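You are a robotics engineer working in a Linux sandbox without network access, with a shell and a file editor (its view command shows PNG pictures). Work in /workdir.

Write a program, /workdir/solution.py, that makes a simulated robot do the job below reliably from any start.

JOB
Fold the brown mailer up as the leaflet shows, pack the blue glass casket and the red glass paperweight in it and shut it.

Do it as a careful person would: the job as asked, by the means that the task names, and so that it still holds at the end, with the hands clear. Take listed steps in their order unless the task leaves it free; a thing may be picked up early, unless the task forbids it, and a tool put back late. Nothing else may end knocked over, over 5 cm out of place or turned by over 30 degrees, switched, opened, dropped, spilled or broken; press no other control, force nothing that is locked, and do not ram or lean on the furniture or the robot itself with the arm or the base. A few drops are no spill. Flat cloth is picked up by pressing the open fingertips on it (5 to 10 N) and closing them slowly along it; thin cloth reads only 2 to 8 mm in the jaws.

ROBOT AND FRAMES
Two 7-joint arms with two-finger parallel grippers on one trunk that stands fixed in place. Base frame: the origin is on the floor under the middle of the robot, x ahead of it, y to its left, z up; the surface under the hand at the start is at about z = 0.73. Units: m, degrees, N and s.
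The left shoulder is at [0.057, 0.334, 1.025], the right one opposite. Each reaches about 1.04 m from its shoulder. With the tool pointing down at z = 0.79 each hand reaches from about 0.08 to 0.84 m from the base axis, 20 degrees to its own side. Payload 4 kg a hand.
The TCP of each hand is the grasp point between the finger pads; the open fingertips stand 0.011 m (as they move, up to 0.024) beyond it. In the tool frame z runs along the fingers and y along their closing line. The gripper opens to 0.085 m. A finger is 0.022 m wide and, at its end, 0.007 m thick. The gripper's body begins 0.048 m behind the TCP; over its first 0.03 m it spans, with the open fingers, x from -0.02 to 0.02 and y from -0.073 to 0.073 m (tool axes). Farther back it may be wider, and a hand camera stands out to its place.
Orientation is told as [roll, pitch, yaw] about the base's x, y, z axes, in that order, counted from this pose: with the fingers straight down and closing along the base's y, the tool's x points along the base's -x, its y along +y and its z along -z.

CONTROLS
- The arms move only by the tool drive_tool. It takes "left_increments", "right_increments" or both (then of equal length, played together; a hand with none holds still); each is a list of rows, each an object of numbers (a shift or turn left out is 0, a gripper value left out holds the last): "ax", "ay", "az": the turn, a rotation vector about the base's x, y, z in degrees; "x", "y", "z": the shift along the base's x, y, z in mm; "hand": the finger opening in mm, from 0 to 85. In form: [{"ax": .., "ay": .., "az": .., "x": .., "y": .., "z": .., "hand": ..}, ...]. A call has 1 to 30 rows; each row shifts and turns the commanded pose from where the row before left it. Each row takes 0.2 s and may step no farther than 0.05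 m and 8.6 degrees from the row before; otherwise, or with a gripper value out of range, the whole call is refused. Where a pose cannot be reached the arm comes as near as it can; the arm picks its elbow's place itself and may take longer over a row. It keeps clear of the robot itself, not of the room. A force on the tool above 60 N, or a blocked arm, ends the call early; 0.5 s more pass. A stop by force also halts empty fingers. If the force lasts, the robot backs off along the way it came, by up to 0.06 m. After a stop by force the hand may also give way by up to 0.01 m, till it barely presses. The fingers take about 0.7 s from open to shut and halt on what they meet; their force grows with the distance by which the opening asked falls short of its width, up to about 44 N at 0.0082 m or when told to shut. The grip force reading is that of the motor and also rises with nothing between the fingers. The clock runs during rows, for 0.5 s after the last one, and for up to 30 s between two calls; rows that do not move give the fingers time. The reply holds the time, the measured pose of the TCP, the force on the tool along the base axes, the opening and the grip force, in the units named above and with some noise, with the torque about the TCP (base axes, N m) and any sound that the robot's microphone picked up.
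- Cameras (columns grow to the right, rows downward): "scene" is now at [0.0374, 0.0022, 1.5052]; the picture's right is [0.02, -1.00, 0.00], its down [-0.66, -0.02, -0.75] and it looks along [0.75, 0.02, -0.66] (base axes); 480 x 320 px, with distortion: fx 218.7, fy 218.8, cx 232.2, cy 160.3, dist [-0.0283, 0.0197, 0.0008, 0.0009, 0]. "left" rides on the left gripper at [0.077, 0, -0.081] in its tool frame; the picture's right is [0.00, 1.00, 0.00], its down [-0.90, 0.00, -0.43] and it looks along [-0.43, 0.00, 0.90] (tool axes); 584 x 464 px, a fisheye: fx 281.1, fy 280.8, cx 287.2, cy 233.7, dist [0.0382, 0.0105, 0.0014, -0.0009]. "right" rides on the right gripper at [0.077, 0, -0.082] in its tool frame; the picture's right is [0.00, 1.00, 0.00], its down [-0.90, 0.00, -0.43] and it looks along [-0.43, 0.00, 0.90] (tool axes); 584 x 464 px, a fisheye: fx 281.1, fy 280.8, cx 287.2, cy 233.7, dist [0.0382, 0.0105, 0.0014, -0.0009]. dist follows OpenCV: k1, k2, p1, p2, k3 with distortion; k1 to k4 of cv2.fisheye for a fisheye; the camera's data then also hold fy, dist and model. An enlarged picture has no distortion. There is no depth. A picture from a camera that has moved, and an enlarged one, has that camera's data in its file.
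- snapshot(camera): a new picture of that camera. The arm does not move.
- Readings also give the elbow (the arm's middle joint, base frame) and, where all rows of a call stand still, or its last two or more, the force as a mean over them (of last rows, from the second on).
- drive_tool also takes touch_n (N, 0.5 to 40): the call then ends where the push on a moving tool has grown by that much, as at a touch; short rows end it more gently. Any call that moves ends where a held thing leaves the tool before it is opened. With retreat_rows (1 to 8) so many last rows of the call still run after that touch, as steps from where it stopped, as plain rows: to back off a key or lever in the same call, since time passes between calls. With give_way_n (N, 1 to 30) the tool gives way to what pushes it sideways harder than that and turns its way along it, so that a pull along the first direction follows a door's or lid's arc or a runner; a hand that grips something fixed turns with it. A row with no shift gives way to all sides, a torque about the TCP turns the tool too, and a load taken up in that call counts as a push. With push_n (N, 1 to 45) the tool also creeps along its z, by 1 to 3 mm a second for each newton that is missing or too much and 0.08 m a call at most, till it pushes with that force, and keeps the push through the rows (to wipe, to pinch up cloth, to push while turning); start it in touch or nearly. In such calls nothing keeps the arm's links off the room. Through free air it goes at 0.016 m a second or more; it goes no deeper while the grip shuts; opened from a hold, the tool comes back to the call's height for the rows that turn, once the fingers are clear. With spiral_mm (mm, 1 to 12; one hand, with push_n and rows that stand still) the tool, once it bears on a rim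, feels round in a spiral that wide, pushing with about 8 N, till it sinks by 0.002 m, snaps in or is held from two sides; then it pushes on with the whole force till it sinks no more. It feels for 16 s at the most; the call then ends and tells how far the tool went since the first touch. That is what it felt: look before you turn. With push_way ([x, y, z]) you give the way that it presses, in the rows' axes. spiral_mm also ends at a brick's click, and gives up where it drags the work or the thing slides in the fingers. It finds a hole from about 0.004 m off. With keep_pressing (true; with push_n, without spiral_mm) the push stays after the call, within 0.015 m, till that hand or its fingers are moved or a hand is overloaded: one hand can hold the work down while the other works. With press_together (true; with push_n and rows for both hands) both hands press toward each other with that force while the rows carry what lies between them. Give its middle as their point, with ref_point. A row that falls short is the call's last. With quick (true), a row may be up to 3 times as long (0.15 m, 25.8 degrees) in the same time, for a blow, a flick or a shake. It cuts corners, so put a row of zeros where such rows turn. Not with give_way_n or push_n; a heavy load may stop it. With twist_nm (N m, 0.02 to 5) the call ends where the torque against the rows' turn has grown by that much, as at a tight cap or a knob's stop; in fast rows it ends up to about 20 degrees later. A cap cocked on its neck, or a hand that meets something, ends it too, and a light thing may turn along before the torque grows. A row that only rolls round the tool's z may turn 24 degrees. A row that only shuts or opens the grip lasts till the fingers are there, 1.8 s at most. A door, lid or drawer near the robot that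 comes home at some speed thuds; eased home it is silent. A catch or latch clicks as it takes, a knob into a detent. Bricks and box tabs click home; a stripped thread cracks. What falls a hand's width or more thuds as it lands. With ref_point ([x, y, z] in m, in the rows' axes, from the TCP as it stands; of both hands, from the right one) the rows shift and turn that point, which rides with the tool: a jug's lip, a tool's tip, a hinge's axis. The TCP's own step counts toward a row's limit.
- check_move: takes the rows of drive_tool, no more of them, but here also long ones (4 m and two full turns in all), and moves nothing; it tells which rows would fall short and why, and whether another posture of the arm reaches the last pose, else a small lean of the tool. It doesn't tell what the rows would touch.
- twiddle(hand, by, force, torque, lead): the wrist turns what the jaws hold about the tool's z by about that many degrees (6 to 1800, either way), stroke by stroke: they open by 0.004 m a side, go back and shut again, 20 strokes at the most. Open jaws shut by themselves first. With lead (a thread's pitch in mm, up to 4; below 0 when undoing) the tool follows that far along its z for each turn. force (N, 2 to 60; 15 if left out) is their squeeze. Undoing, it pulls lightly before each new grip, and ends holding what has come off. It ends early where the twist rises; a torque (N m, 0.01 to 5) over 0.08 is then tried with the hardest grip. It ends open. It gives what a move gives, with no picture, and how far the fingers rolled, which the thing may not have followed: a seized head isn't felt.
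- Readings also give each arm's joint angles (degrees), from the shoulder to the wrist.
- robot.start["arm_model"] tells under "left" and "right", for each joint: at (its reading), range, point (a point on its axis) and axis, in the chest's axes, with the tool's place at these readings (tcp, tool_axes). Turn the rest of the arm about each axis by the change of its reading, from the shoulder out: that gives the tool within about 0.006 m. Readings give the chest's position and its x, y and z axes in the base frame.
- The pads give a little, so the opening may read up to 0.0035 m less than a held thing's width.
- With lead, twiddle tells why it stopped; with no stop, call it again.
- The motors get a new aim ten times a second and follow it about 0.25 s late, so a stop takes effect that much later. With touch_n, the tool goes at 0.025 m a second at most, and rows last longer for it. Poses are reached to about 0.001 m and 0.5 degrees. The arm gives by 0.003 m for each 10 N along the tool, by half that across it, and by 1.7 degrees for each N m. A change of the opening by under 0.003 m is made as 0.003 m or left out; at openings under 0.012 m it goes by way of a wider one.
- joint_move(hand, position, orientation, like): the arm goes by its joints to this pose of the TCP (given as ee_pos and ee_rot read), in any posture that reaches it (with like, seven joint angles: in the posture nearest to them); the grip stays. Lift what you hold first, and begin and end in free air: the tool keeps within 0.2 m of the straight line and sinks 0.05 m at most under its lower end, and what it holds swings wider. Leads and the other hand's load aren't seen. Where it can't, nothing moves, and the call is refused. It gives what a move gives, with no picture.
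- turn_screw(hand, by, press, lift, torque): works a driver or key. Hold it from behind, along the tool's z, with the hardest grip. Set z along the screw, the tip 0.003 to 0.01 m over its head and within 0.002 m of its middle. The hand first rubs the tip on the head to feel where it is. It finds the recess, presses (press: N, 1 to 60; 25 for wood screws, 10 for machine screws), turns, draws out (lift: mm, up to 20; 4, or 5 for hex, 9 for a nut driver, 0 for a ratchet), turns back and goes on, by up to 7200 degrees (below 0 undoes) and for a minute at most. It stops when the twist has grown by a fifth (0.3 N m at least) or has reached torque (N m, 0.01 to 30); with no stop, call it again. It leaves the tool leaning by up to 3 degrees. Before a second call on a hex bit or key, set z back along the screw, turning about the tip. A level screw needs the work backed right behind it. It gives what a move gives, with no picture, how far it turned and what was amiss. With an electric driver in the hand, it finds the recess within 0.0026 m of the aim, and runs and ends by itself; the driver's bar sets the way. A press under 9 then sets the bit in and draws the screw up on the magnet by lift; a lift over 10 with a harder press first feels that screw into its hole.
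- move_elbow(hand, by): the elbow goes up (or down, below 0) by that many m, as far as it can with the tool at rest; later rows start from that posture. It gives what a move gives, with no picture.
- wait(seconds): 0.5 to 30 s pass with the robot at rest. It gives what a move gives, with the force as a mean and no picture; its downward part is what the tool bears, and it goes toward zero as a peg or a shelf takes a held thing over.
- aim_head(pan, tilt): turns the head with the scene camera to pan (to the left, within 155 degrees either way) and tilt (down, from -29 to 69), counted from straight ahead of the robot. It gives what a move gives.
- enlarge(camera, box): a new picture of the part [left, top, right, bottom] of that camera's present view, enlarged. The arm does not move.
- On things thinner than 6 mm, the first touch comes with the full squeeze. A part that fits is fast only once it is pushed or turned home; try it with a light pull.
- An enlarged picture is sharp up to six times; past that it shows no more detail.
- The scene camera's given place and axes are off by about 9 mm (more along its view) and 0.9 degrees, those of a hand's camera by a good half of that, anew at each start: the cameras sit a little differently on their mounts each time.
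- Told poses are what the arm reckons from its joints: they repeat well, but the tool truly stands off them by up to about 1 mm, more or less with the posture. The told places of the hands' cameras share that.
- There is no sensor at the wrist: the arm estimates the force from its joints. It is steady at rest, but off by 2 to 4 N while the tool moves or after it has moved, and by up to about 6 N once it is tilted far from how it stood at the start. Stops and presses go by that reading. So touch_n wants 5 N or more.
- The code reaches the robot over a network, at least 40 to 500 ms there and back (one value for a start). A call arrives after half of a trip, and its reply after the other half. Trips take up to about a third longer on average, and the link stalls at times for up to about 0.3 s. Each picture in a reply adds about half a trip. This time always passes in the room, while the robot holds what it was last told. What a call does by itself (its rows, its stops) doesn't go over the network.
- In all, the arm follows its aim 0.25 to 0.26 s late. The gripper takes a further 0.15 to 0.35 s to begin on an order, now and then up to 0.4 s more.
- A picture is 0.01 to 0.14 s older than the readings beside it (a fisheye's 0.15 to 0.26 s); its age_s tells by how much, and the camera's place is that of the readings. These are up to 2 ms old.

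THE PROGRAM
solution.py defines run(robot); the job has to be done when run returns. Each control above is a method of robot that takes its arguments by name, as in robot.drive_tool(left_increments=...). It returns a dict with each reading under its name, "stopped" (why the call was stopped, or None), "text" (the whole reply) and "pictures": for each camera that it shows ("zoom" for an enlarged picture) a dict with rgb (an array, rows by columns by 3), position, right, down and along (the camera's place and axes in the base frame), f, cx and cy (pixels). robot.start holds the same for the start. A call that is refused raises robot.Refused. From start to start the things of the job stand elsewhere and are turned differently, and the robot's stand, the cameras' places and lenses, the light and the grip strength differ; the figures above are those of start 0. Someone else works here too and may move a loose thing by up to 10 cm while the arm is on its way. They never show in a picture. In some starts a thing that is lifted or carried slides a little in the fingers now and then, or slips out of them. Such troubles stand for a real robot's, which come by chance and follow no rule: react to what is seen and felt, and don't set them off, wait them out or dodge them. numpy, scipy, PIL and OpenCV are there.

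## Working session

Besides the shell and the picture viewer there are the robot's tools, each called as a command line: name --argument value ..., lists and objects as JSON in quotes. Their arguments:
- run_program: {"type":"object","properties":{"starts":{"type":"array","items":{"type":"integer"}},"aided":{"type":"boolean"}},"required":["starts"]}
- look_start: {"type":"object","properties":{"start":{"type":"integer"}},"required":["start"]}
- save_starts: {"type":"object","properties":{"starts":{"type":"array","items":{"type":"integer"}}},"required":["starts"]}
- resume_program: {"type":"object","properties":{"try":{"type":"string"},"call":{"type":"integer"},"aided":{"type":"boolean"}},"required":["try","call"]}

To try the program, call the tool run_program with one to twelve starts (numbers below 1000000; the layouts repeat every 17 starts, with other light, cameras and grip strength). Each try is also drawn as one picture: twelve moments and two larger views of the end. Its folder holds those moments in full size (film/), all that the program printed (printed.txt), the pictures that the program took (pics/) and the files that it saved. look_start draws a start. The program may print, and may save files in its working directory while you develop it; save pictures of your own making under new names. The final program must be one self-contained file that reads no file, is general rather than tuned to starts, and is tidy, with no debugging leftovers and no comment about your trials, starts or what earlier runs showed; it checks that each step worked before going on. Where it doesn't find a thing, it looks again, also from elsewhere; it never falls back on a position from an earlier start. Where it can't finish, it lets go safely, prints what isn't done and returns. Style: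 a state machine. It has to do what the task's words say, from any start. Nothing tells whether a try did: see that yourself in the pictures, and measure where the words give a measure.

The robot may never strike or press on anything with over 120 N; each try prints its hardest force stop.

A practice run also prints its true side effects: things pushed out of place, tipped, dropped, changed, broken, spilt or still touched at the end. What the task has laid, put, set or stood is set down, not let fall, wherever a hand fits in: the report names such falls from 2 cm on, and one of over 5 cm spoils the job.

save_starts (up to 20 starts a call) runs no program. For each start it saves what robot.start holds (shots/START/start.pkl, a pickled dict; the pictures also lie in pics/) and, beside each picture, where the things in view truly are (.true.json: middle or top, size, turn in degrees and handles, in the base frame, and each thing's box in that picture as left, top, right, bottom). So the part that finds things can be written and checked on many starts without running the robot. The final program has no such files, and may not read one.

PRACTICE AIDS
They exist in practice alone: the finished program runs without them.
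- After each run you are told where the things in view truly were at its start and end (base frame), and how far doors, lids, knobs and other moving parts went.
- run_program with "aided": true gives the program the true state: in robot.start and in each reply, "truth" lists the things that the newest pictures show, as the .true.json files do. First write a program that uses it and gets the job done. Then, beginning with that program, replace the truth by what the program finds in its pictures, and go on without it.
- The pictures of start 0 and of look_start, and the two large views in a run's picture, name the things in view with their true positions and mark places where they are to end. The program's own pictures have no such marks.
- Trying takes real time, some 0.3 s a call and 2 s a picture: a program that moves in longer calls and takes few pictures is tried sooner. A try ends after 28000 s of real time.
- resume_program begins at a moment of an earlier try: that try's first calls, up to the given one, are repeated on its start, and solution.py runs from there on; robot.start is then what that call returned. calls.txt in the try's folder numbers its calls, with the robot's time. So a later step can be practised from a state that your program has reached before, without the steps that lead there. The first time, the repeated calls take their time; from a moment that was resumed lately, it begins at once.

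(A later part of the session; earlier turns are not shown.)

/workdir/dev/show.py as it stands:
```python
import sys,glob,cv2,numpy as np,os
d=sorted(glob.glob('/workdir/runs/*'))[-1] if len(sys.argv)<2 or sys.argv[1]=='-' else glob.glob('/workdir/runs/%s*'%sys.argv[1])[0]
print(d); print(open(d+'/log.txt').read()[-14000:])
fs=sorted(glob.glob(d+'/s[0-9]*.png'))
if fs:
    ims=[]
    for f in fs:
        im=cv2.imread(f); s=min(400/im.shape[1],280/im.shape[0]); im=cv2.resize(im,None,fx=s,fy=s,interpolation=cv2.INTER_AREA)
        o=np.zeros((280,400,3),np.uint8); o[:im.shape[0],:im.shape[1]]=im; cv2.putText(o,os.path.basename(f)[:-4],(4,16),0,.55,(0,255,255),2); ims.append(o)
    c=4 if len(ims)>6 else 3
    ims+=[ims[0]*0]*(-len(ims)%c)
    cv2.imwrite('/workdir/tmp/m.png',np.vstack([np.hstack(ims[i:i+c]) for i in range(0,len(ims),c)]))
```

run_program --starts '[5]' --aided true

```text
start 5: the program ran to its end; ended at 118 s after 29 calls; force stops 0; side effects: post box is still touched; post box front is still touched; picture: runs/017_start5/film.png
truly, at the start (base frame, m): brown mailer middle [0.465, 0.213, 0.731], turned -93.0 degrees; blue glass casket middle [0.581, -0.246, 0.752], turned -134.0 degrees; brown mailer inside top [0.469, 0.213, 0.733], turned -93.0 degrees; red glass paperweight middle [0.513, -0.166, 0.75], turned 124.0 degrees; brown mailer left back ear middle [0.561, 0.318, 0.731], turned to 0.0 degrees (shut 90.0, open 0.0); brown mailer left wall top middle [0.475, 0.373, 0.731], turned to 0.0 degrees (shut 90.0, open 0.0); brown mailer left lid wing middle [0.65, 0.304, 0.731], turned to 0.0 degrees (shut 90.0, open 0.0); brown mailer left inner wall middle [0.477, 0.409, 0.731], turned to 0.0 degrees (shut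 90.0, open 0.0); brown mailer left outer wall middle [0.473, 0.335, 0.731], turned to -0.0 degrees (shut 90.0, open 0.0); brown mailer back wall middle [0.556, 0.208, 0.731], turned to -0.0 degrees (shut 90.0, open 0.0); brown mailer lid middle [0.645, 0.202, 0.731], turned to -0.0 degrees (shut 90.0, open 0.0); brown mailer left front ear middle [0.383, 0.328, 0.731], turned to -0.0 degrees (shut 90.0, open 0.0); brown mailer tuck flap middle [0.729, 0.197, 0.731], turned to -0.0 degrees (shut 90.0, open 0.0); brown mailer right inner wall middle [0.454, 0.017, 0.731], turned to 0.0 degrees (shut 90.0, open 0.0); order board middle [0.552, -0.212, 0.735], turned -140.0 degrees; brown mailer front wall middle [0.375, 0.218, 0.731], turned to 0.0 degrees (shut 90.0, open 0.0)
truly, at the end (base frame, m): brown mailer middle [0.471, 0.253, 0.731], turned -94.0 degrees; blue glass casket middle [0.581, -0.246, 0.752], turned -134.0 degrees; brown mailer inside top [0.475, 0.253, 0.733], turned -94.0 degrees; red glass paperweight middle [0.513, -0.166, 0.75], turned 124.0 degrees; brown mailer front wall middle [0.412, 0.257, 0.765], turned to 85.0 degrees (shut 90.0, open 0.0); brown mailer back wall middle [0.562, 0.247, 0.731], turned to 0.0 degrees (shut 90.0, open 0.0); brown mailer left front ear middle [0.419, 0.367, 0.764], turned to -0.1 degrees (shut 90.0, open 0.0); brown mailer right back ear middle [0.553, 0.137, 0.732], turned to 0.1 degrees (shut 90.0, open 0.0); brown mailer right outer wall middle [0.463, 0.131, 0.732], turned to 0.0 degrees (shut 90.0, open 0.0); brown mailer right front ear middle [0.405, 0.147, 0.764], turned to -0.0 degrees (shut 90.0, open 0.0); brown mailer left back ear middle [0.567, 0.357, 0.732], turned to 0.1 degrees (shut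 90.0, open 0.0); brown mailer left outer wall middle [0.479, 0.375, 0.732], turned to 0.1 degrees (shut 90.0, open 0.0); brown mailer lid middle [0.65, 0.241, 0.732], turned to -0.0 degrees (shut 90.0, open 0.0); brown mailer right wall top middle [0.461, 0.093, 0.732], turned to -0.0 degrees (shut 90.0, open 0.0); brown mailer right lid wing middle [0.644, 0.139, 0.732], turned to 0.0 degrees (shut 90.0, open 0.0); brown mailer left wall top middle [0.481, 0.412, 0.732], turned to -0.0 degrees (shut 90.0, open 0.0)
truly, parts that move: brown mailer left back ear turns from 90 (shut) to 0 (open) degrees: 0 at the start, 0 to 0.2 on the way, 0.1 at the end; brown mailer left wall top turns from 90 (shut) to 0 (open) degrees: 0 at the start, 0 to 0 on the way, -0 at the end; brown mailer left lid wing turns from 90 (shut) to 0 (open) degrees: 0 at the start, 0 to 0 on the way, 0 at the end; brown mailer left inner wall turns from 90 (shut) to 0 (open) degrees: 0 at the start, 0 to 0 on the way, -0 at the end; brown mailer left outer wall turns from 90 (shut) to 0 (open) degrees: -0 at the start, -0 to 0.2 on the way, 0.1 at the end; brown mailer back wall turns from 90 (shut) to 0 (open) degrees: -0 at the start, -0 to -0 on the way, 0 at the end; brown mailer lid turns from 90 (shut) to 0 (open) degrees: -0 at the start, -0 to -0 on the way, -0 at the end; brown mailer left front ear turns from 90 (shut) to 0 (open) degrees: -0 at the start, -0.1 to -0 on the way, -0.1 at the end
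```

```bash
cd /workdir; python3 dev/show.py
```

```text
/workdir/runs/017_start5
           t=4 | l tip[ 0.3 39.2 12.1] F[-1.4 -0.4  0.7]        M[0. 0. 1.] -93 0
p          t=6 | l tip[ 0.3 39.3  2.6] F[ 0.  -0.4  5. ]        M[0. 0. 1.] -93 0
shift      t=9 | l tip[-38.4  38.1   2.9] F[3.2 1.1 8.8]        M[-28.1   0.5   1. ] -94 0
turn       t=12 | l tip[-41.2  38.2   2.7] F[-3.   0.3  9.1]        M[-29.1   0.5   1. ] -93 0
turn       t=14 | l tip[-39.9  37.6   2.7] F[-0.8  0.4  6.8]        M[-29.1   0.5   1. ] -93 0
           t=17 | l tip[-60.  -91.3 177.3] F[-0.9  0.7  0.2] ERR[-1.2  0.2 -2.7]        M[0. 0. 2.] -93 0
           t=20 | r tip[ 9.3 30.2 10. ] F[-2.1 -0.8  0.4]        M[0. 0. 2.] -93 0
press      t=23 | r tip[-0.4 31.6  3.2] F[10.2 -1.5 27.6]        M[-7.1  1.6  1. ] -94 0
           t=28 | l tip[ -27.3 -146.7    3.7] F[-0.8  0.7  2.5] ERR[-1.6 -0.7 -2.3]        M[-1.  -0.1  1. ] -94 0
           t=29 | l tip[ -27.5 -146.1   -0.3] F[-1.2  0.5  2.5] STOP in row 5 (left hand): the force on the tool cha        M[-1.  -0.1  1. ] -94 0
pry        t=33 | l tip[ -29.8 -118.3   43.9] F[ -4.3 -13.9   6.2] ERR[-9.9  2.5  0.7]       fw=40 M[-2.1  1.9  1. ] -94 0
[ 7.5  0.5 28.7]
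off        t=35 | l tip[ -28.1 -150.    50.5] F[-0.8  2.4  0.6]       fw=15 M[-2.1  1.9  1. ] -94 0
re         t=38 | l tip[ -28.6 -131.6    2.3] F[-0.7 -1.5  0.6]       fw=15 M[-2.1  1.9  1. ] -94 0
to55       t=41 | l tip[ -28.9 -110.4   41.4] F[-1.8 -7.3  4.2] ERR[-4.5  1.3  0.7]       fw=50 M[-2.1  1.9  1. ] -94 0
off        t=44 | l tip[ -28.5 -134.4    2.8] F[-0.9  1.4  1.7]       fw=22 M[-2.1  1.9  1. ] -94 0
to70       t=47 | l tip[-28.6 -92.6  48.7] F[-1.1 -5.6  2.2] ERR[-2.4  0.9 -0.2]       fw=68 M[-2.1  1.9  1. ] -94 0
off        t=50 | l tip[ -28.8 -130.7    7.3] F[0.5 1.2 2.2]       fw=32 M[-2.1  1.9  1. ] -94 0
to90       t=54 | l tip[-28.4 -68.3  53.2] F[-1.5 -4.7  0. ]       fw=89 M[-2.1  1.9  1. ] -94 0
off        t=57 | l tip[ -28.3 -119.8   29. ] F[-1.   0.5  1.4]       fw=43 M[-3.1  1.8  1. ] -94 0
to105      t=60 | l tip[-29.2 -56.1  50.5] F[ 0.1 -4.7  2.8] ERR[-2.1  1.5  0.7]       fw=102 M[-3.1  1.8  1. ] -94 0
off        t=63 | l tip[ -28.1 -105.9   40.8] F[-0.8  1.9  2.1]       fw=55 M[-3.1  1.8  1. ] -94 0
to120      t=66 | l tip[-28.6 -43.1  46.2] F[-0.8 -3.1  1.7]       fw=118 M[-3.1  1.8  1. ] -94 0
off        t=69 | l tip[-28.4 -91.   49.3] F[-1.8  0.7  0.5]       fw=69 M[-3.1  1.8  1. ] -94 0
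       fw=69 M[-3.1  1.8  1. ] -94 0
       fw=69 M[-4.1  1.7  1. ] -94 0
to135      t=113 | l tip[-28.6 -32.1  38.1] F[-0.5 -2.8  3.9]       fw=134 M[-4.1  1.7  1. ] -94 0
off        t=117 | l tip[-28.5 -73.2  53.3] F[-1.2  0.3  1. ]       fw=85 M[-4.1  1.7  1. ] -94 0
       fw=85 M[-4.1  1.7  1. ] -94 0
```

```bash
cd /workdir; ls; cat dev/lib.py
```

```text
__pycache__
dev
pics
runs
shots
solution.py
start0
tmp
import numpy as np, cv2, pickle
from scipy.spatial.transform import Rotation as Rot
np.set_printoptions(precision=1,suppress=True,linewidth=200)
R0=np.diag([-1.,1,-1])
def rpy(a): return Rot.from_euler('xyz',a,degrees=True).as_matrix()@R0
def torpy(R): return Rot.from_matrix(R@R0).as_euler('xyz',degrees=True)
def rot(axis,deg):
    a=np.array(axis,float); return Rot.from_rotvec(a/np.linalg.norm(a)*np.radians(deg)).as_matrix()
def unit(v): v=np.array(v,float); return v/np.linalg.norm(v)
def axes(z,x):
    z=unit(z); x=np.array(x,float); x=unit(x-z*(x@z)); return np.c_[x,np.cross(z,x),z]
def ext(w): # fingertip beyond TCP (mm) at opening w (mm)
    return 11+ (np.sqrt(57.1**2-(w/2-5.5)**2)-np.sqrt(57.1**2-37.0**2))
LOG=open('log.txt','w')
def say(*a,**k): print(*a,file=LOG,flush=True,**k)
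class Bot:
    def __init__(s,robot):
        s.r=robot; s.last=robot.start; s.cmd={}; s.w={}; s.T={}; s.n=0
        for h in('left','right'): s.sync(h); s.w[h]=s.last[h+'_gripper_width']*1000
        s.note(robot.start)
    def note(s,r):
        if 'left_ee_pos' in r: s.last=r
        s.fresh={}
        for t in r.get('truth') or []: s.T[t['name'].replace('brown mailer ','')]=t; s.fresh[t['name'].replace('brown mailer ','')]=t
        return r
    def meas(s,h): return np.array(s.last[h+'_ee_pos'])*1000, rpy(s.last[h+'_ee_rot'])
    def sync(s,h): s.cmd[h]=s.meas(h)
    def frame(s):
        m=s.T['brown mailer']; s.M=rot([0,0,1],m['yaw']); s.O=np.array(m['centre'])*1000; s.O[2]=730
    def W(s,p): return s.O+s.M@np.array(p,float)
    def tcp(s,tip,R,w):
        R=s.M@R; return s.W(tip)-R[:,2]*ext(w),R,w
    def tip(s,h):
        p,R=s.meas(h); return s.M.T@(p+R[:,2]*ext(s.last[h+'_gripper_width']*1000)-s.O)
    def force(s,h): return s.M.T@np.array(s.last[h+'_ft_force'])
    def go(s,left=None,right=None,step=20,turn=7,tag='',**kw):
        """left/right: list of (tip, R, w) in mailer frame; equal length if both"""
        paths={h:[s.tcp(*q) for q in p] for h,p in(('left',left),('right',right)) if p}
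        n=max(len(p) for p in paths.values()); rows={h:[] for h in paths}
        for i in range(n):
            d={}
            for h,p in paths.items():
                q=p[min(i,len(p)-1)]; d[h]=(q[0]-s.cmd[h][0],Rot.from_matrix(q[1]@s.cmd[h][1].T).as_rotvec(degrees=True),s.w[h],q[2]); s.cmd[h]=q[:2]; s.w[h]=q[2]
            k=int(max(1,*[np.ceil(max(np.linalg.norm(a)/step,np.linalg.norm(b)/turn)) for a,b,_,_ in d.values()]))
            for h,(a,b,w0,w1) in d.items():
                for j in range(k):
                    row=dict(zip(('x','y','z','ax','ay','az'),map(float,np.r_[a,b]/k)))
                    if abs(w1-w0)>.5: row['hand']=float(np.clip(w1,0,85))
                    rows[h].append(row)
        N=len(next(iter(rows.values())))
        for i in range(0,N,30):
            r=s.note(s.r.drive_tool(**{h+'_increments':v[i:i+30] for h,v in rows.items()},**kw))
            if r['stopped'] or 'out of reach' in r['text']:
                for h in rows: s.sync(h)
                break
        s.log(tag,list(rows)); return r
    def press(s,h,n=12,rows=5):
        r=s.note(s.r.drive_tool(**{h+'_increments':[{'x':0}]*rows},push_n=n,push_way=[0,0,-1],keep_pressing=True)); s.sync(h); s.log('press',[h])
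    def jm(s,h,tip,R,w=None,like=None):
        p,Rw,_=s.tcp(tip,R,s.w[h] if w is None else w)
        kw={} if like is None else {'like':list(like)}
        r=s.note(s.r.joint_move(hand=h,position=list(p/1000),orientation=list(torpy(Rw)),**kw)); s.cmd[h]=(p,Rw); s.log('jm',[h]); say('   ',s.last[h+'_joint angles']); return r
    def log(s,tag,hs):
        o='%-10s t=%.0f'%(tag,s.last['time_s'])
        for h in('left','right'):
            if h not in hs:
                continue
            e=s.meas(h)[0]-s.cmd[h][0]
            o+=' | %s tip%s F%s'%(h[0],s.tip(h),s.force(h))+(' ERR%s'%e if np.linalg.norm(e)>2.5 else '')
        if s.last['stopped']: o+=' STOP '+str(s.last['stopped'])[8:55]
        extra=[l for l in s.last['text'].split('\n') if not l.startswith(('time_s','left_','right_','chest','head','left joints','right joints','stopped in'))]
        say(o,*extra,end='')
        s.angles()
    def angles(s):
        sh=lambda n:''.join(w[0] for w in n.split()) if ' ' in n else n
        m=s.fresh.get('brown mailer')
        if s.fresh: say('      ',' '.join('%s=%.0f'%(sh(n),t['now']) for n,t in sorted(s.fresh.items()) if 'now' in t and abs(t['now'])>.4), '' if m is None else 'M%s %.0f %s'%(s.M.T@(np.array(m['centre'])*1000-s.O),m['yaw'],m['tilt']))
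    def pix(s,p,P):
        d=P/1000-p['position']; return p['f']*(d@p['right'])/(d@p['along'])+p['cx'],p['f']*(d@p['down'])/(d@p['along'])+p['cy']
    def shot(s,name,at=(0,0,30),half=45):
        if not hasattr(s,'scene'): s.scene=s.note(s.r.snapshot(camera='scene'))['pictures']['scene']
        x,y=s.pix(s.scene,s.W(at)); x=np.clip(x,half*1.5,480-half*1.5); y=np.clip(y,half,320-half)
        r=s.note(s.r.enlarge(camera='scene',box=[int(x-half*1.5),int(y-half),int(x+half*1.5),int(y+half)]))
        s.n+=1; cv2.imwrite('s%02d_%s.png'%(s.n,name),r['pictures']['zoom']['rgb'][:,:,::-1]); s.angles()
    def snap(s,cam,name):
        r=s.note(s.r.snapshot(camera=cam)); s.n+=1; p=r['pictures'][cam]
        cv2.imwrite('s%02d_%s.png'%(s.n,name),p['rgb'][:,:,::-1]); s.angles(); return p
    def pry(s,h,way,n=6,ups=(0,0,0,0,0,1,1,1,2,2,2,3,3,3)):
        r=s.note(s.r.drive_tool(**{h+'_increments':[{'z':u} for u in ups]},push_n=n,push_way=list(s.M@np.array(way,float)))); s.sync(h); s.log('pry',[h])
def cs(a): return np.cos(np.radians(a)),np.sin(np.radians(a))
def hold(b,h,at,R,n=25,w=0,z=14):
    P=lambda z:([at[0],at[1],z],R,w)
    b.go(**{h:[P(z)]},step=30)
    b.go(**{h:[P(-3)]},step=2,touch_n=7)
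    z=b.tip(h)[2]; f0=b.force(h)[2]; d=n/6
    for i in range(3):
        b.go(**{h:[P(z-d)]*2},step=2,tag='hold%.1f'%d)
        f=b.force(h)[2]
        if abs(f-n)<4: break
        d*=np.clip(n/max(f,1),.5,1.8)
```

```bash
cd /workdir; cat dev/e10.py; cat dev/mk.sh; cat dev/mock.py; cat dev/show.py; ls runs | tail -3; ls runs/017_start5
```

```text
def run(robot):
    b=Bot(robot); b.frame()
    R=axes([0,0,-1],[0,1,0]); Rm=axes([0,0,-1],[-1,0,0])
    # drag test, one open hand
    b.go(left=[([0,40,150],Rm,85),([0,40,12],Rm,85)],step=30)
    r=b.note(robot.drive_tool(left_increments=[{'x':0}]*6,push_n=8)); b.sync('left'); b.log('p',['left'])
    r=b.note(robot.drive_tool(left_increments=[{'y':5}]*8,push_n=8)); b.sync('left'); b.log('shift',['left'])
    r=b.note(robot.drive_tool(left_increments=[{'az':3}]*10,push_n=8)); b.sync('left'); b.log('turn',['left'])
    r=b.note(robot.drive_tool(left_increments=[{'az':-3}]*10,push_n=8)); b.sync('left'); b.log('turn',['left'])
    b.frame()
    b.go(left=[([0,40,100],Rm,85),([-60,-90,180],Rm,0)],step=30)
    RH=axes([-.3,-.2,-.93],[.3,-1,0])
    b.go(right=[([10,30,120],RH,0),([10,30,9],RH,0)],step=40)
    r=b.note(robot.drive_tool(right_increments=[{'x':0}]*8,push_n=30,keep_pressing=True)); b.sync('right'); b.log('press',['right']); b.frame()
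    P=lambda v,z,u=-28:([u,v,z],R,0)
    b.go(left=[P(-145,160),P(-145,6)],step=30)
    b.go(left=[P(-145,-5)],step=2,touch_n=6)
    z0=b.tip('left')[2]
    def arc(a,bite):
        c,s=cs(a); return P(-56.5-11-68*c+bite*c,z0+68*s-bite*s*.45)
    b.go(left=[P(-137,z0),arc(0,4),arc(0,8)]+[arc(a,9+a/15) for a in (2,5,9,14,19,24,29,34,39,44)],step=8,tag='pry')
    say(b.force('right'))
    if b.T['front wall']['now']<10: return
    def at(a,drop):
        c,s=cs(a)
        if a<=90: return P(-56.5-68*c-1.5*s-11+2,max(3,68*s-drop))
        return P(-56.5-50*c-1.5*s-11+2,1.5+50*s)
    b.go(left=[P(-150,50)],step=6,tag='off')
    b.go(left=[P(-145,3),at(15,20)],step=6,tag='re')
    for a0,a in ((15,55),(28,70),(45,90),(65,105),(80,120),(95,135)):
        b.go(left=[at(x,15) for x in np.linspace(a0,a,4)],step=6,tag='to%d'%a)
        b.go(left=[at(x,15) for x in np.linspace(a,a-50,4)[1:]],step=6,tag='off')
        if a==120:
            b.note(robot.wait(seconds=10)); b.angles()
            b.note(robot.wait(seconds=30)); b.angles()
    b.shot('front',(0,0,30))
#!/bin/bash
cat /workdir/dev/lib.py /workdir/dev/$1.py > /workdir/solution.py; python3 -m py_compile /workdir/solution.py
python3 /workdir/dev/mock.py 2>&1 | tail -8
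import pickle,json,sys,os,runpy,numpy as np,copy
from scipy.spatial.transform import Rotation as Rot
class Robot:
    class Refused(Exception): pass
    def __init__(s,i):
        s.start=pickle.load(open(f'/workdir/shots/{i}/start.pkl','rb'))
        T={}
        for j,c in ((i,'scene'),(i,'left'),(i,'right')):
            for t in json.load(open(f'/workdir/shots/{j}/pics/000_{c}.true.json'))['things']: T[t['name']]=t
        s.start['truth']=list(T.values()); s.st=copy.deepcopy(s.start); s.calls=0
    def rep(s): s.calls+=1; return copy.deepcopy(s.st)
    def drive_tool(s,left_increments=None,right_increments=None,**k):
        if left_increments and right_increments: assert len(left_increments)==len(right_increments)
        for h,rows in(('left',left_increments),('right',right_increments)):
            if rows is None: continue
            assert 1<=len(rows)<=30; json.dumps(rows)
            for r in rows:
                d=np.array([r.get(a,0) for a in 'xyz']); w=np.array([r.get('a'+a,0) for a in 'xyz'])
                assert np.linalg.norm(d)<=50 and np.linalg.norm(w)<=8.6 and 0<=r.get('hand',0)<=85
                s.st[h+'_ee_pos']=list(s.st[h+'_ee_pos']+d/1000)
                s.st[h+'_ee_rot']=list((Rot.from_rotvec(w,degrees=True)*Rot.from_euler('xyz',s.st[h+'_ee_rot'],degrees=True)).as_euler('xyz',degrees=True))
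                if 'hand' in r: s.st[h+'_gripper_width']=r['hand']/1000
        s.st['time_s']+=.2*len(left_increments or right_increments)+.7
        return s.rep()
    def joint_move(s,hand,position,orientation,like=None):
        s.st[hand+'_ee_pos']=position; s.st[hand+'_ee_rot']=orientation; return s.rep()
    def enlarge(s,camera,box):
        r=s.rep(); r['pictures']['zoom']=r['pictures'][camera]; return r
    def __getattr__(s,n):
        if n in('snapshot','wait','aim_head','check_move','move_elbow'): return lambda **k:s.rep()
        raise AttributeError(n)
os.makedirs('/tmp/mock',exist_ok=True); os.chdir('/tmp/mock')
r=Robot(5); runpy.run_path('/workdir/solution.py')['run'](r); print('mock ok',r.calls,'calls',round(r.st['time_s']),'s')
import sys,glob,cv2,numpy as np,os
d=sorted(glob.glob('/workdir/runs/*'))[-1] if len(sys.argv)<2 or sys.argv[1]=='-' else glob.glob('/workdir/runs/%s*'%sys.argv[1])[0]
print(d); print(open(d+'/log.txt').read()[-14000:])
fs=sorted(glob.glob(d+'/s[0-9]*.png'))
if fs:
    ims=[]
    for f in fs:
        im=cv2.imread(f); s=min(400/im.shape[1],280/im.shape[0]); im=cv2.resize(im,None,fx=s,fy=s,interpolation=cv2.INTER_AREA)
        o=np.zeros((280,400,3),np.uint8); o[:im.shape[0],:im.shape[1]]=im; cv2.putText(o,os.path.basename(f)[:-4],(4,16),0,.55,(0,255,255),2); ims.append(o)
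    c=4 if len(ims)>6 else 3
    ims+=[ims[0]*0]*(-len(ims)%c)
    cv2.imwrite('/workdir/tmp/m.png',np.vstack([np.hstack(ims[i:i+c]) for i in range(0,len(ims),c)]))
015_start5
016_start5
017_start5
calls.txt
film
film.png
log.txt
pics
printed.txt
s01_front.png
solution.py
```

View /workdir/start0/pics/000_scene.png

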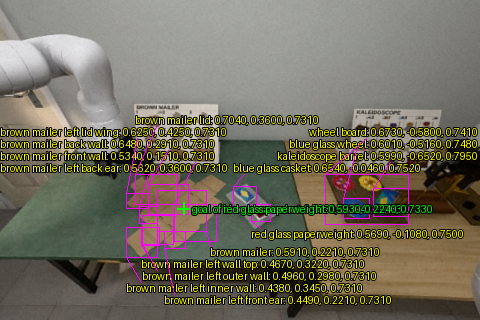

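```bash
cd /workdir; python3 dev/show.py | tail -40; ls tmp; cat shots/5/pics/000_scene.true.json | python3 -c "
import json,sys
d=json.load(sys.stdin)
for t in d['things']: print(t)
" | cut -c1-330
```

```text
/workdir/runs/017_start5
           t=4 | l tip[ 0.3 39.2 12.1] F[-1.4 -0.4  0.7]        M[0. 0. 1.] -93 0
p          t=6 | l tip[ 0.3 39.3  2.6] F[ 0.  -0.4  5. ]        M[0. 0. 1.] -93 0
shift      t=9 | l tip[-38.4  38.1   2.9] F[3.2 1.1 8.8]        M[-28.1   0.5   1. ] -94 0
turn       t=12 | l tip[-41.2  38.2   2.7] F[-3.   0.3  9.1]        M[-29.1   0.5   1. ] -93 0
turn       t=14 | l tip[-39.9  37.6   2.7] F[-0.8  0.4  6.8]        M[-29.1   0.5   1. ] -93 0
           t=17 | l tip[-60.  -91.3 177.3] F[-0.9  0.7  0.2] ERR[-1.2  0.2 -2.7]        M[0. 0. 2.] -93 0
           t=20 | r tip[ 9.3 30.2 10. ] F[-2.1 -0.8  0.4]        M[0. 0. 2.] -93 0
press      t=23 | r tip[-0.4 31.6  3.2] F[10.2 -1.5 27.6]        M[-7.1  1.6  1. ] -94 0
           t=28 | l tip[ -27.3 -146.7    3.7] F[-0.8  0.7  2.5] ERR[-1.6 -0.7 -2.3]        M[-1.  -0.1  1. ] -94 0
           t=29 | l tip[ -27.5 -146.1   -0.3] F[-1.2  0.5  2.5] STOP in row 5 (left hand): the force on the tool cha        M[-1.  -0.1  1. ] -94 0
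pry        t=33 | l tip[ -29.8 -118.3   43.9] F[ -4.3 -13.9   6.2] ERR[-9.9  2.5  0.7]       fw=40 M[-2.1  1.9  1. ] -94 0
[ 7.5  0.5 28.7]
off        t=35 | l tip[ -28.1 -150.    50.5] F[-0.8  2.4  0.6]       fw=15 M[-2.1  1.9  1. ] -94 0
re         t=38 | l tip[ -28.6 -131.6    2.3] F[-0.7 -1.5  0.6]       fw=15 M[-2.1  1.9  1. ] -94 0
to55       t=41 | l tip[ -28.9 -110.4   41.4] F[-1.8 -7.3  4.2] ERR[-4.5  1.3  0.7]       fw=50 M[-2.1  1.9  1. ] -94 0
off        t=44 | l tip[ -28.5 -134.4    2.8] F[-0.9  1.4  1.7]       fw=22 M[-2.1  1.9  1. ] -94 0
to70       t=47 | l tip[-28.6 -92.6  48.7] F[-1.1 -5.6  2.2] ERR[-2.4  0.9 -0.2]       fw=68 M[-2.1  1.9  1. ] -94 0
off        t=50 | l tip[ -28.8 -130.7    7.3] F[0.5 1.2 2.2]       fw=32 M[-2.1  1.9  1. ] -94 0
to90       t=54 | l tip[-28.4 -68.3  53.2] F[-1.5 -4.7  0. ]       fw=89 M[-2.1  1.9  1. ] -94 0
off        t=57 | l tip[ -28.3 -119.8   29. ] F[-1.   0.5  1.4]       fw=43 M[-3.1  1.8  1. ] -94 0
to105      t=60 | l tip[-29.2 -56.1  50.5] F[ 0.1 -4.7  2.8] ERR[-2.1  1.5  0.7]       fw=102 M[-3.1  1.8  1. ] -94 0
off        t=63 | l tip[ -28.1 -105.9   40.8] F[-0.8  1.9  2.1]       fw=55 M[-3.1  1.8  1. ] -94 0
to120      t=66 | l tip[-28.6 -43.1  46.2] F[-0.8 -3.1  1.7]       fw=118 M[-3.1  1.8  1. ] -94 0
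off        t=69 | l tip[-28.4 -91.   49.3] F[-1.8  0.7  0.5]       fw=69 M[-3.1  1.8  1. ] -94 0
       fw=69 M[-3.1  1.8  1. ] -94 0
       fw=69 M[-4.1  1.7  1. ] -94 0
to135      t=113 | l tip[-28.6 -32.1  38.1] F[-0.5 -2.8  3.9]       fw=134 M[-4.1  1.7  1. ] -94 0
off        t=117 | l tip[-28.5 -73.2  53.3] F[-1.2  0.3  1. ]       fw=85 M[-4.1  1.7  1. ] -94 0
       fw=85 M[-4.1  1.7  1. ] -94 0

g.png
g.py
gall.png
gtip.png
m.png
ortho.png
ortho.py
ortho_raw.png
ov_left.png
ov_right.png
ov_scene.png
overview.py
t.png
z.png
{'name': 'brown mailer', 'centre': [0.465, 0.213, 0.731], 'size': [0.176, 0.113, 0.003], 'yaw': -93.0, 'tilt': 0, 'foot_top_z': [0.73, 0.733], 'box': [161, 156, 205, 181]}
{'name': 'blue glass casket', 'centre': [0.581, -0.246, 0.752], 'size': [0.054, 0.086, 0.024], 'yaw': -134.0, 'tilt': 0, 'foot_top_z': [0.74, 0.764], 'box': [273, 138, 293, 156]}
{'name': 'brown mailer inside', 'top': [0.469, 0.213, 0.733], 'size': [0.132, 0.086], 'yaw': -93.0}
{'name': 'red glass paperweight', 'centre': [0.513, -0.166, 0.75], 'size': [0.06, 0.053, 0.021], 'yaw': 124.0, 'tilt': 0, 'foot_top_z': [0.74, 0.761], 'box': [259, 151, 276, 166]}
{'name': 'brown mailer left back ear', 'centre': [0.561, 0.318, 0.731], 'handles': [[0.558, 0.337, 0.731]], 'moves': 'turns', 'axis': [1.0, -0.06, 0.0], 'pivot': [0.561, 0.292, 0.731], 'now': 0.0, 'shut_open': [90.0, 0.0], 'box': [157, 146, 171, 156]}
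{'name': 'brown mailer left wall top', 'centre': [0.475, 0.373, 0.731], 'moves': 'turns', 'axis': [1.0, -0.06, 0.0], 'pivot': [0.475, 0.369, 0.731], 'now': 0.0, 'shut_open': [90.0, 0.0], 'box': [144, 156, 153, 177]}
{'name': 'brown mailer left lid wing', 'centre': [0.65, 0.304, 0.731], 'handles': [[0.663, 0.33, 0.731]], 'moves': 'turns', 'axis': [1.0, -0.06, 0.0], 'pivot': [0.647, 0.279, 0.731], 'now': 0.0, 'shut_open': [90.0, 0.0], 'box': [164, 129, 178, 145]}
{'name': 'brown mailer left inner wall', 'centre': [0.477, 0.409, 0.731], 'handles': [[0.479, 0.435, 0.731]], 'moves': 'turns', 'axis': [1.0, -0.06, 0.0], 'pivot': [0.475, 0.376, 0.731], 'now': 0.0, 'shut_open': [90.0, 0.0], 'box': [130, 155, 151, 177]}
{'name': 'brown mailer left outer wall', 'centre': [0.473, 0.335, 0.731], 'moves': 'turns', 'axis': [1.0, -0.06, 0.0], 'pivot': [0.471, 0.301, 0.731], 'now': -0.0, 'shut_open': [90.0, 0.0], 'box': [145, 155, 167, 178]}
{'name': 'brown mailer back wall', 'centre': [0.556, 0.208, 0.731], 'moves': 'turns', 'axis': [-0.06, -1.0, 0.0], 'pivot': [0.522, 0.21, 0.731], 'now': -0.0, 'shut_open': [90.0, 0.0], 'box': [168, 145, 206, 159]}
{'name': 'brown mailer lid', 'centre': [0.645, 0.202, 0.731], 'moves': 'turns', 'axis': [-0.06, -1.0, 0.0], 'pivot': [0.59, 0.206, 0.731], 'now': -0.0, 'shut_open': [90.0, 0.0], 'box': [173, 128, 207, 147]}
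{'name': 'brown mailer left front ear', 'centre': [0.383, 0.328, 0.731], 'handles': [[0.388, 0.347, 0.731]], 'moves': 'turns', 'axis': [1.0, -0.06, 0.0], 'pivot': [0.379, 0.303, 0.731], 'now': -0.0, 'shut_open': [90.0, 0.0], 'box': [146, 178, 161, 192]}
{'name': 'brown mailer tuck flap', 'centre': [0.729, 0.197, 0.731], 'handles': [[0.752, 0.196, 0.731]], 'moves': 'turns', 'axis': [-0.06, -1.0, 0.0], 'pivot': [0.699, 0.199, 0.731], 'now': -0.0, 'shut_open': [90.0, 0.0], 'box': [179, 120, 207, 130]}
{'name': 'brown mailer right inner wall', 'centre': [0.454, 0.017, 0.731], 'handles': [[0.452, -0.009, 0.731]], 'moves': 'turns', 'axis': [-1.0, 0.06, 0.0], 'pivot': [0.456, 0.05, 0.731], 'now': 0.0, 'shut_open': [90.0, 0.0], 'box': [218, 160, 236, 182]}
{'name': 'order board', 'centre': [0.552, -0.212, 0.735], 'size': [0.12, 0.21, 0.01], 'yaw': -140.0, 'tilt': 0, 'foot_top_z': [0.73, 0.74], 'box': [251, 135, 301, 174]}
{'name': 'brown mailer front wall', 'centre': [0.375, 0.218, 0.731], 'moves': 'turns', 'axis': [0.06, 1.0, 0.0], 'pivot': [0.409, 0.216, 0.731], 'now': 0.0, 'shut_open': [90.0, 0.0], 'box': [157, 178, 200, 196]}
```

View /workdir/runs/017_start5/film.png

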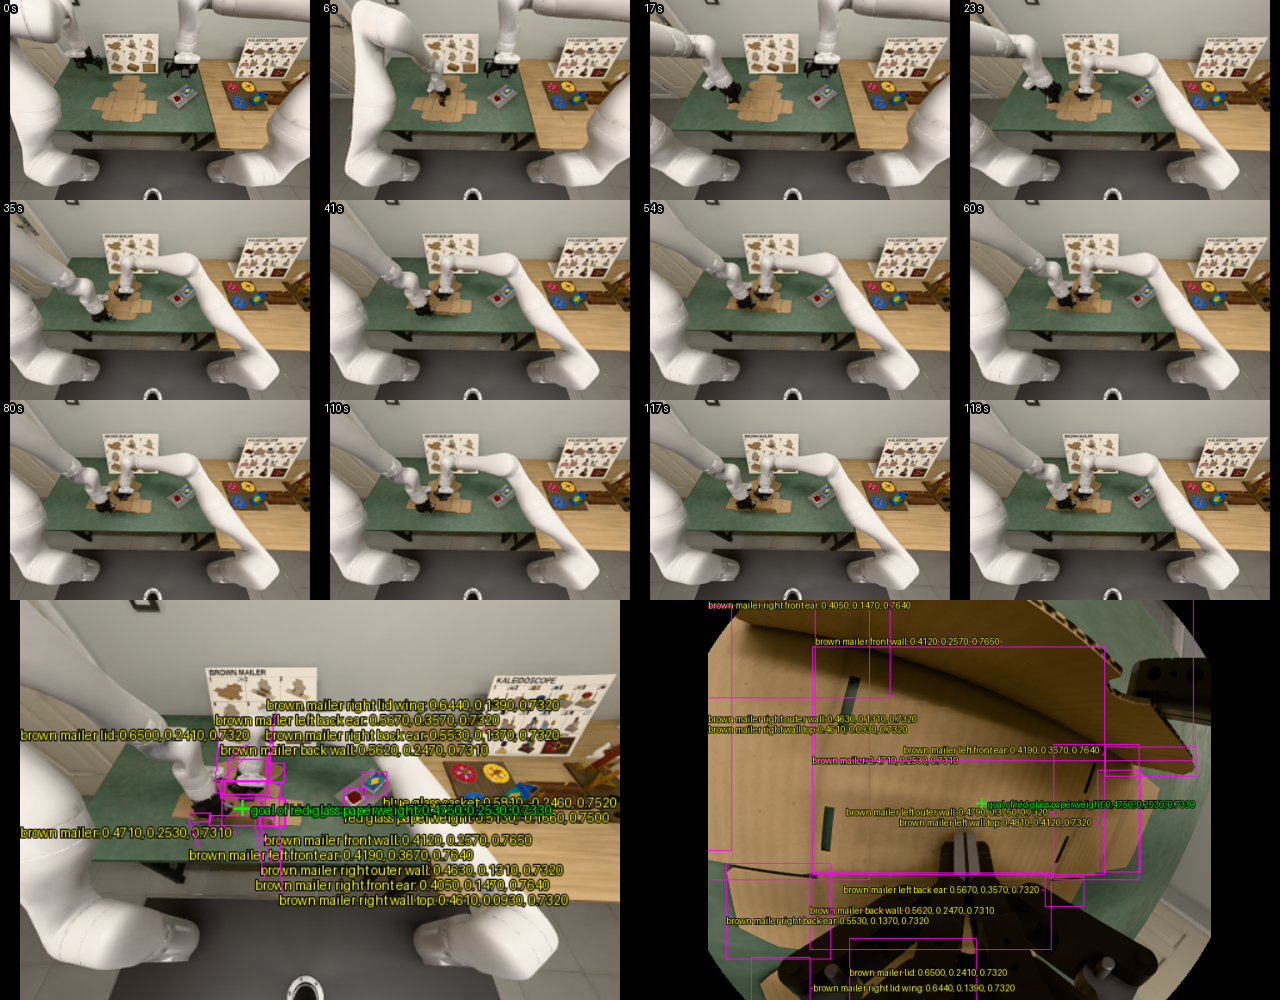

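```bash
cd /workdir; ls pics runs/002_start5 runs/002_start5/pics runs/003_start5 | head -70; cat tmp/overview.py | head -30
```

```text
pics:

runs/002_start5:
calls.txt
film
film.png
leaf_left.png
leaf_left_z.png
leaf_scene.png
pics
printed.txt
solution.py

runs/002_start5/pics:
000_left.json
000_left.png
000_right.json
000_right.png
000_scene.json
000_scene.png
001_zoom.json
001_zoom.png
004_left.json
004_left.png
005_zoom.json
005_zoom.png

runs/003_start5:
calls.txt
film
film.png
leaf_left.pkl
leaf_left.png
pics
printed.txt
solution.py
t0.pkl
t0.png
t1.pkl
t1.png
t2.pkl
t2.png
t3.pkl
t3.png
t4.pkl
t4.png
t5.pkl
t5.png
t6.pkl
t6.png
t7.pkl
t7.png
t8.pkl
t8.png
top.pkl
top.png
z0.pkl
z0.png
z1.pkl
z1.png
z2.pkl
z2.png
z3.pkl
z3.png
z4.pkl
z4.png
z5.pkl
z5.png
z6.pkl
z6.png
import json, pickle, cv2, numpy as np
for cam in ['scene','left','right']:
    ims=[]
    for i in range(17):
        im=cv2.imread(f'shots/{i}/pics/000_{cam}.png')
        im=cv2.resize(im,(480,int(480*im.shape[0]/im.shape[1])))
        cv2.putText(im,str(i),(10,30),0,1,(0,255,255),2)
        ims.append(im)
    ims+= [ims[0]*0]*3
    cv2.imwrite(f'tmp/ov_{cam}.png',np.vstack([np.hstack(ims[r*4:r*4+4]) for r in range(5)]))
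for i in range(17):
    T={}
    for cam in ['scene','left','right']:
        for t in json.load(open(f'shots/{i}/pics/000_{cam}.true.json'))['things']: T[t['name']]=t
    s=pickle.load(open(f'shots/{i}/start.pkl','rb'))
    print('---',i,s['left_ee_pos'],s['right_ee_pos'],s['head pan, tilt'],s['chest position'])
    for n,t in T.items():
        if n in('brown mailer','brown mailer inside') or 'casket' in n or 'paperw' in n: print('  ',n,t.get('centre',t.get('top')),t['size'],t['yaw'],t.get('foot_top_z'))
    print('  ',[n.replace('brown mailer','') for n in T])
```

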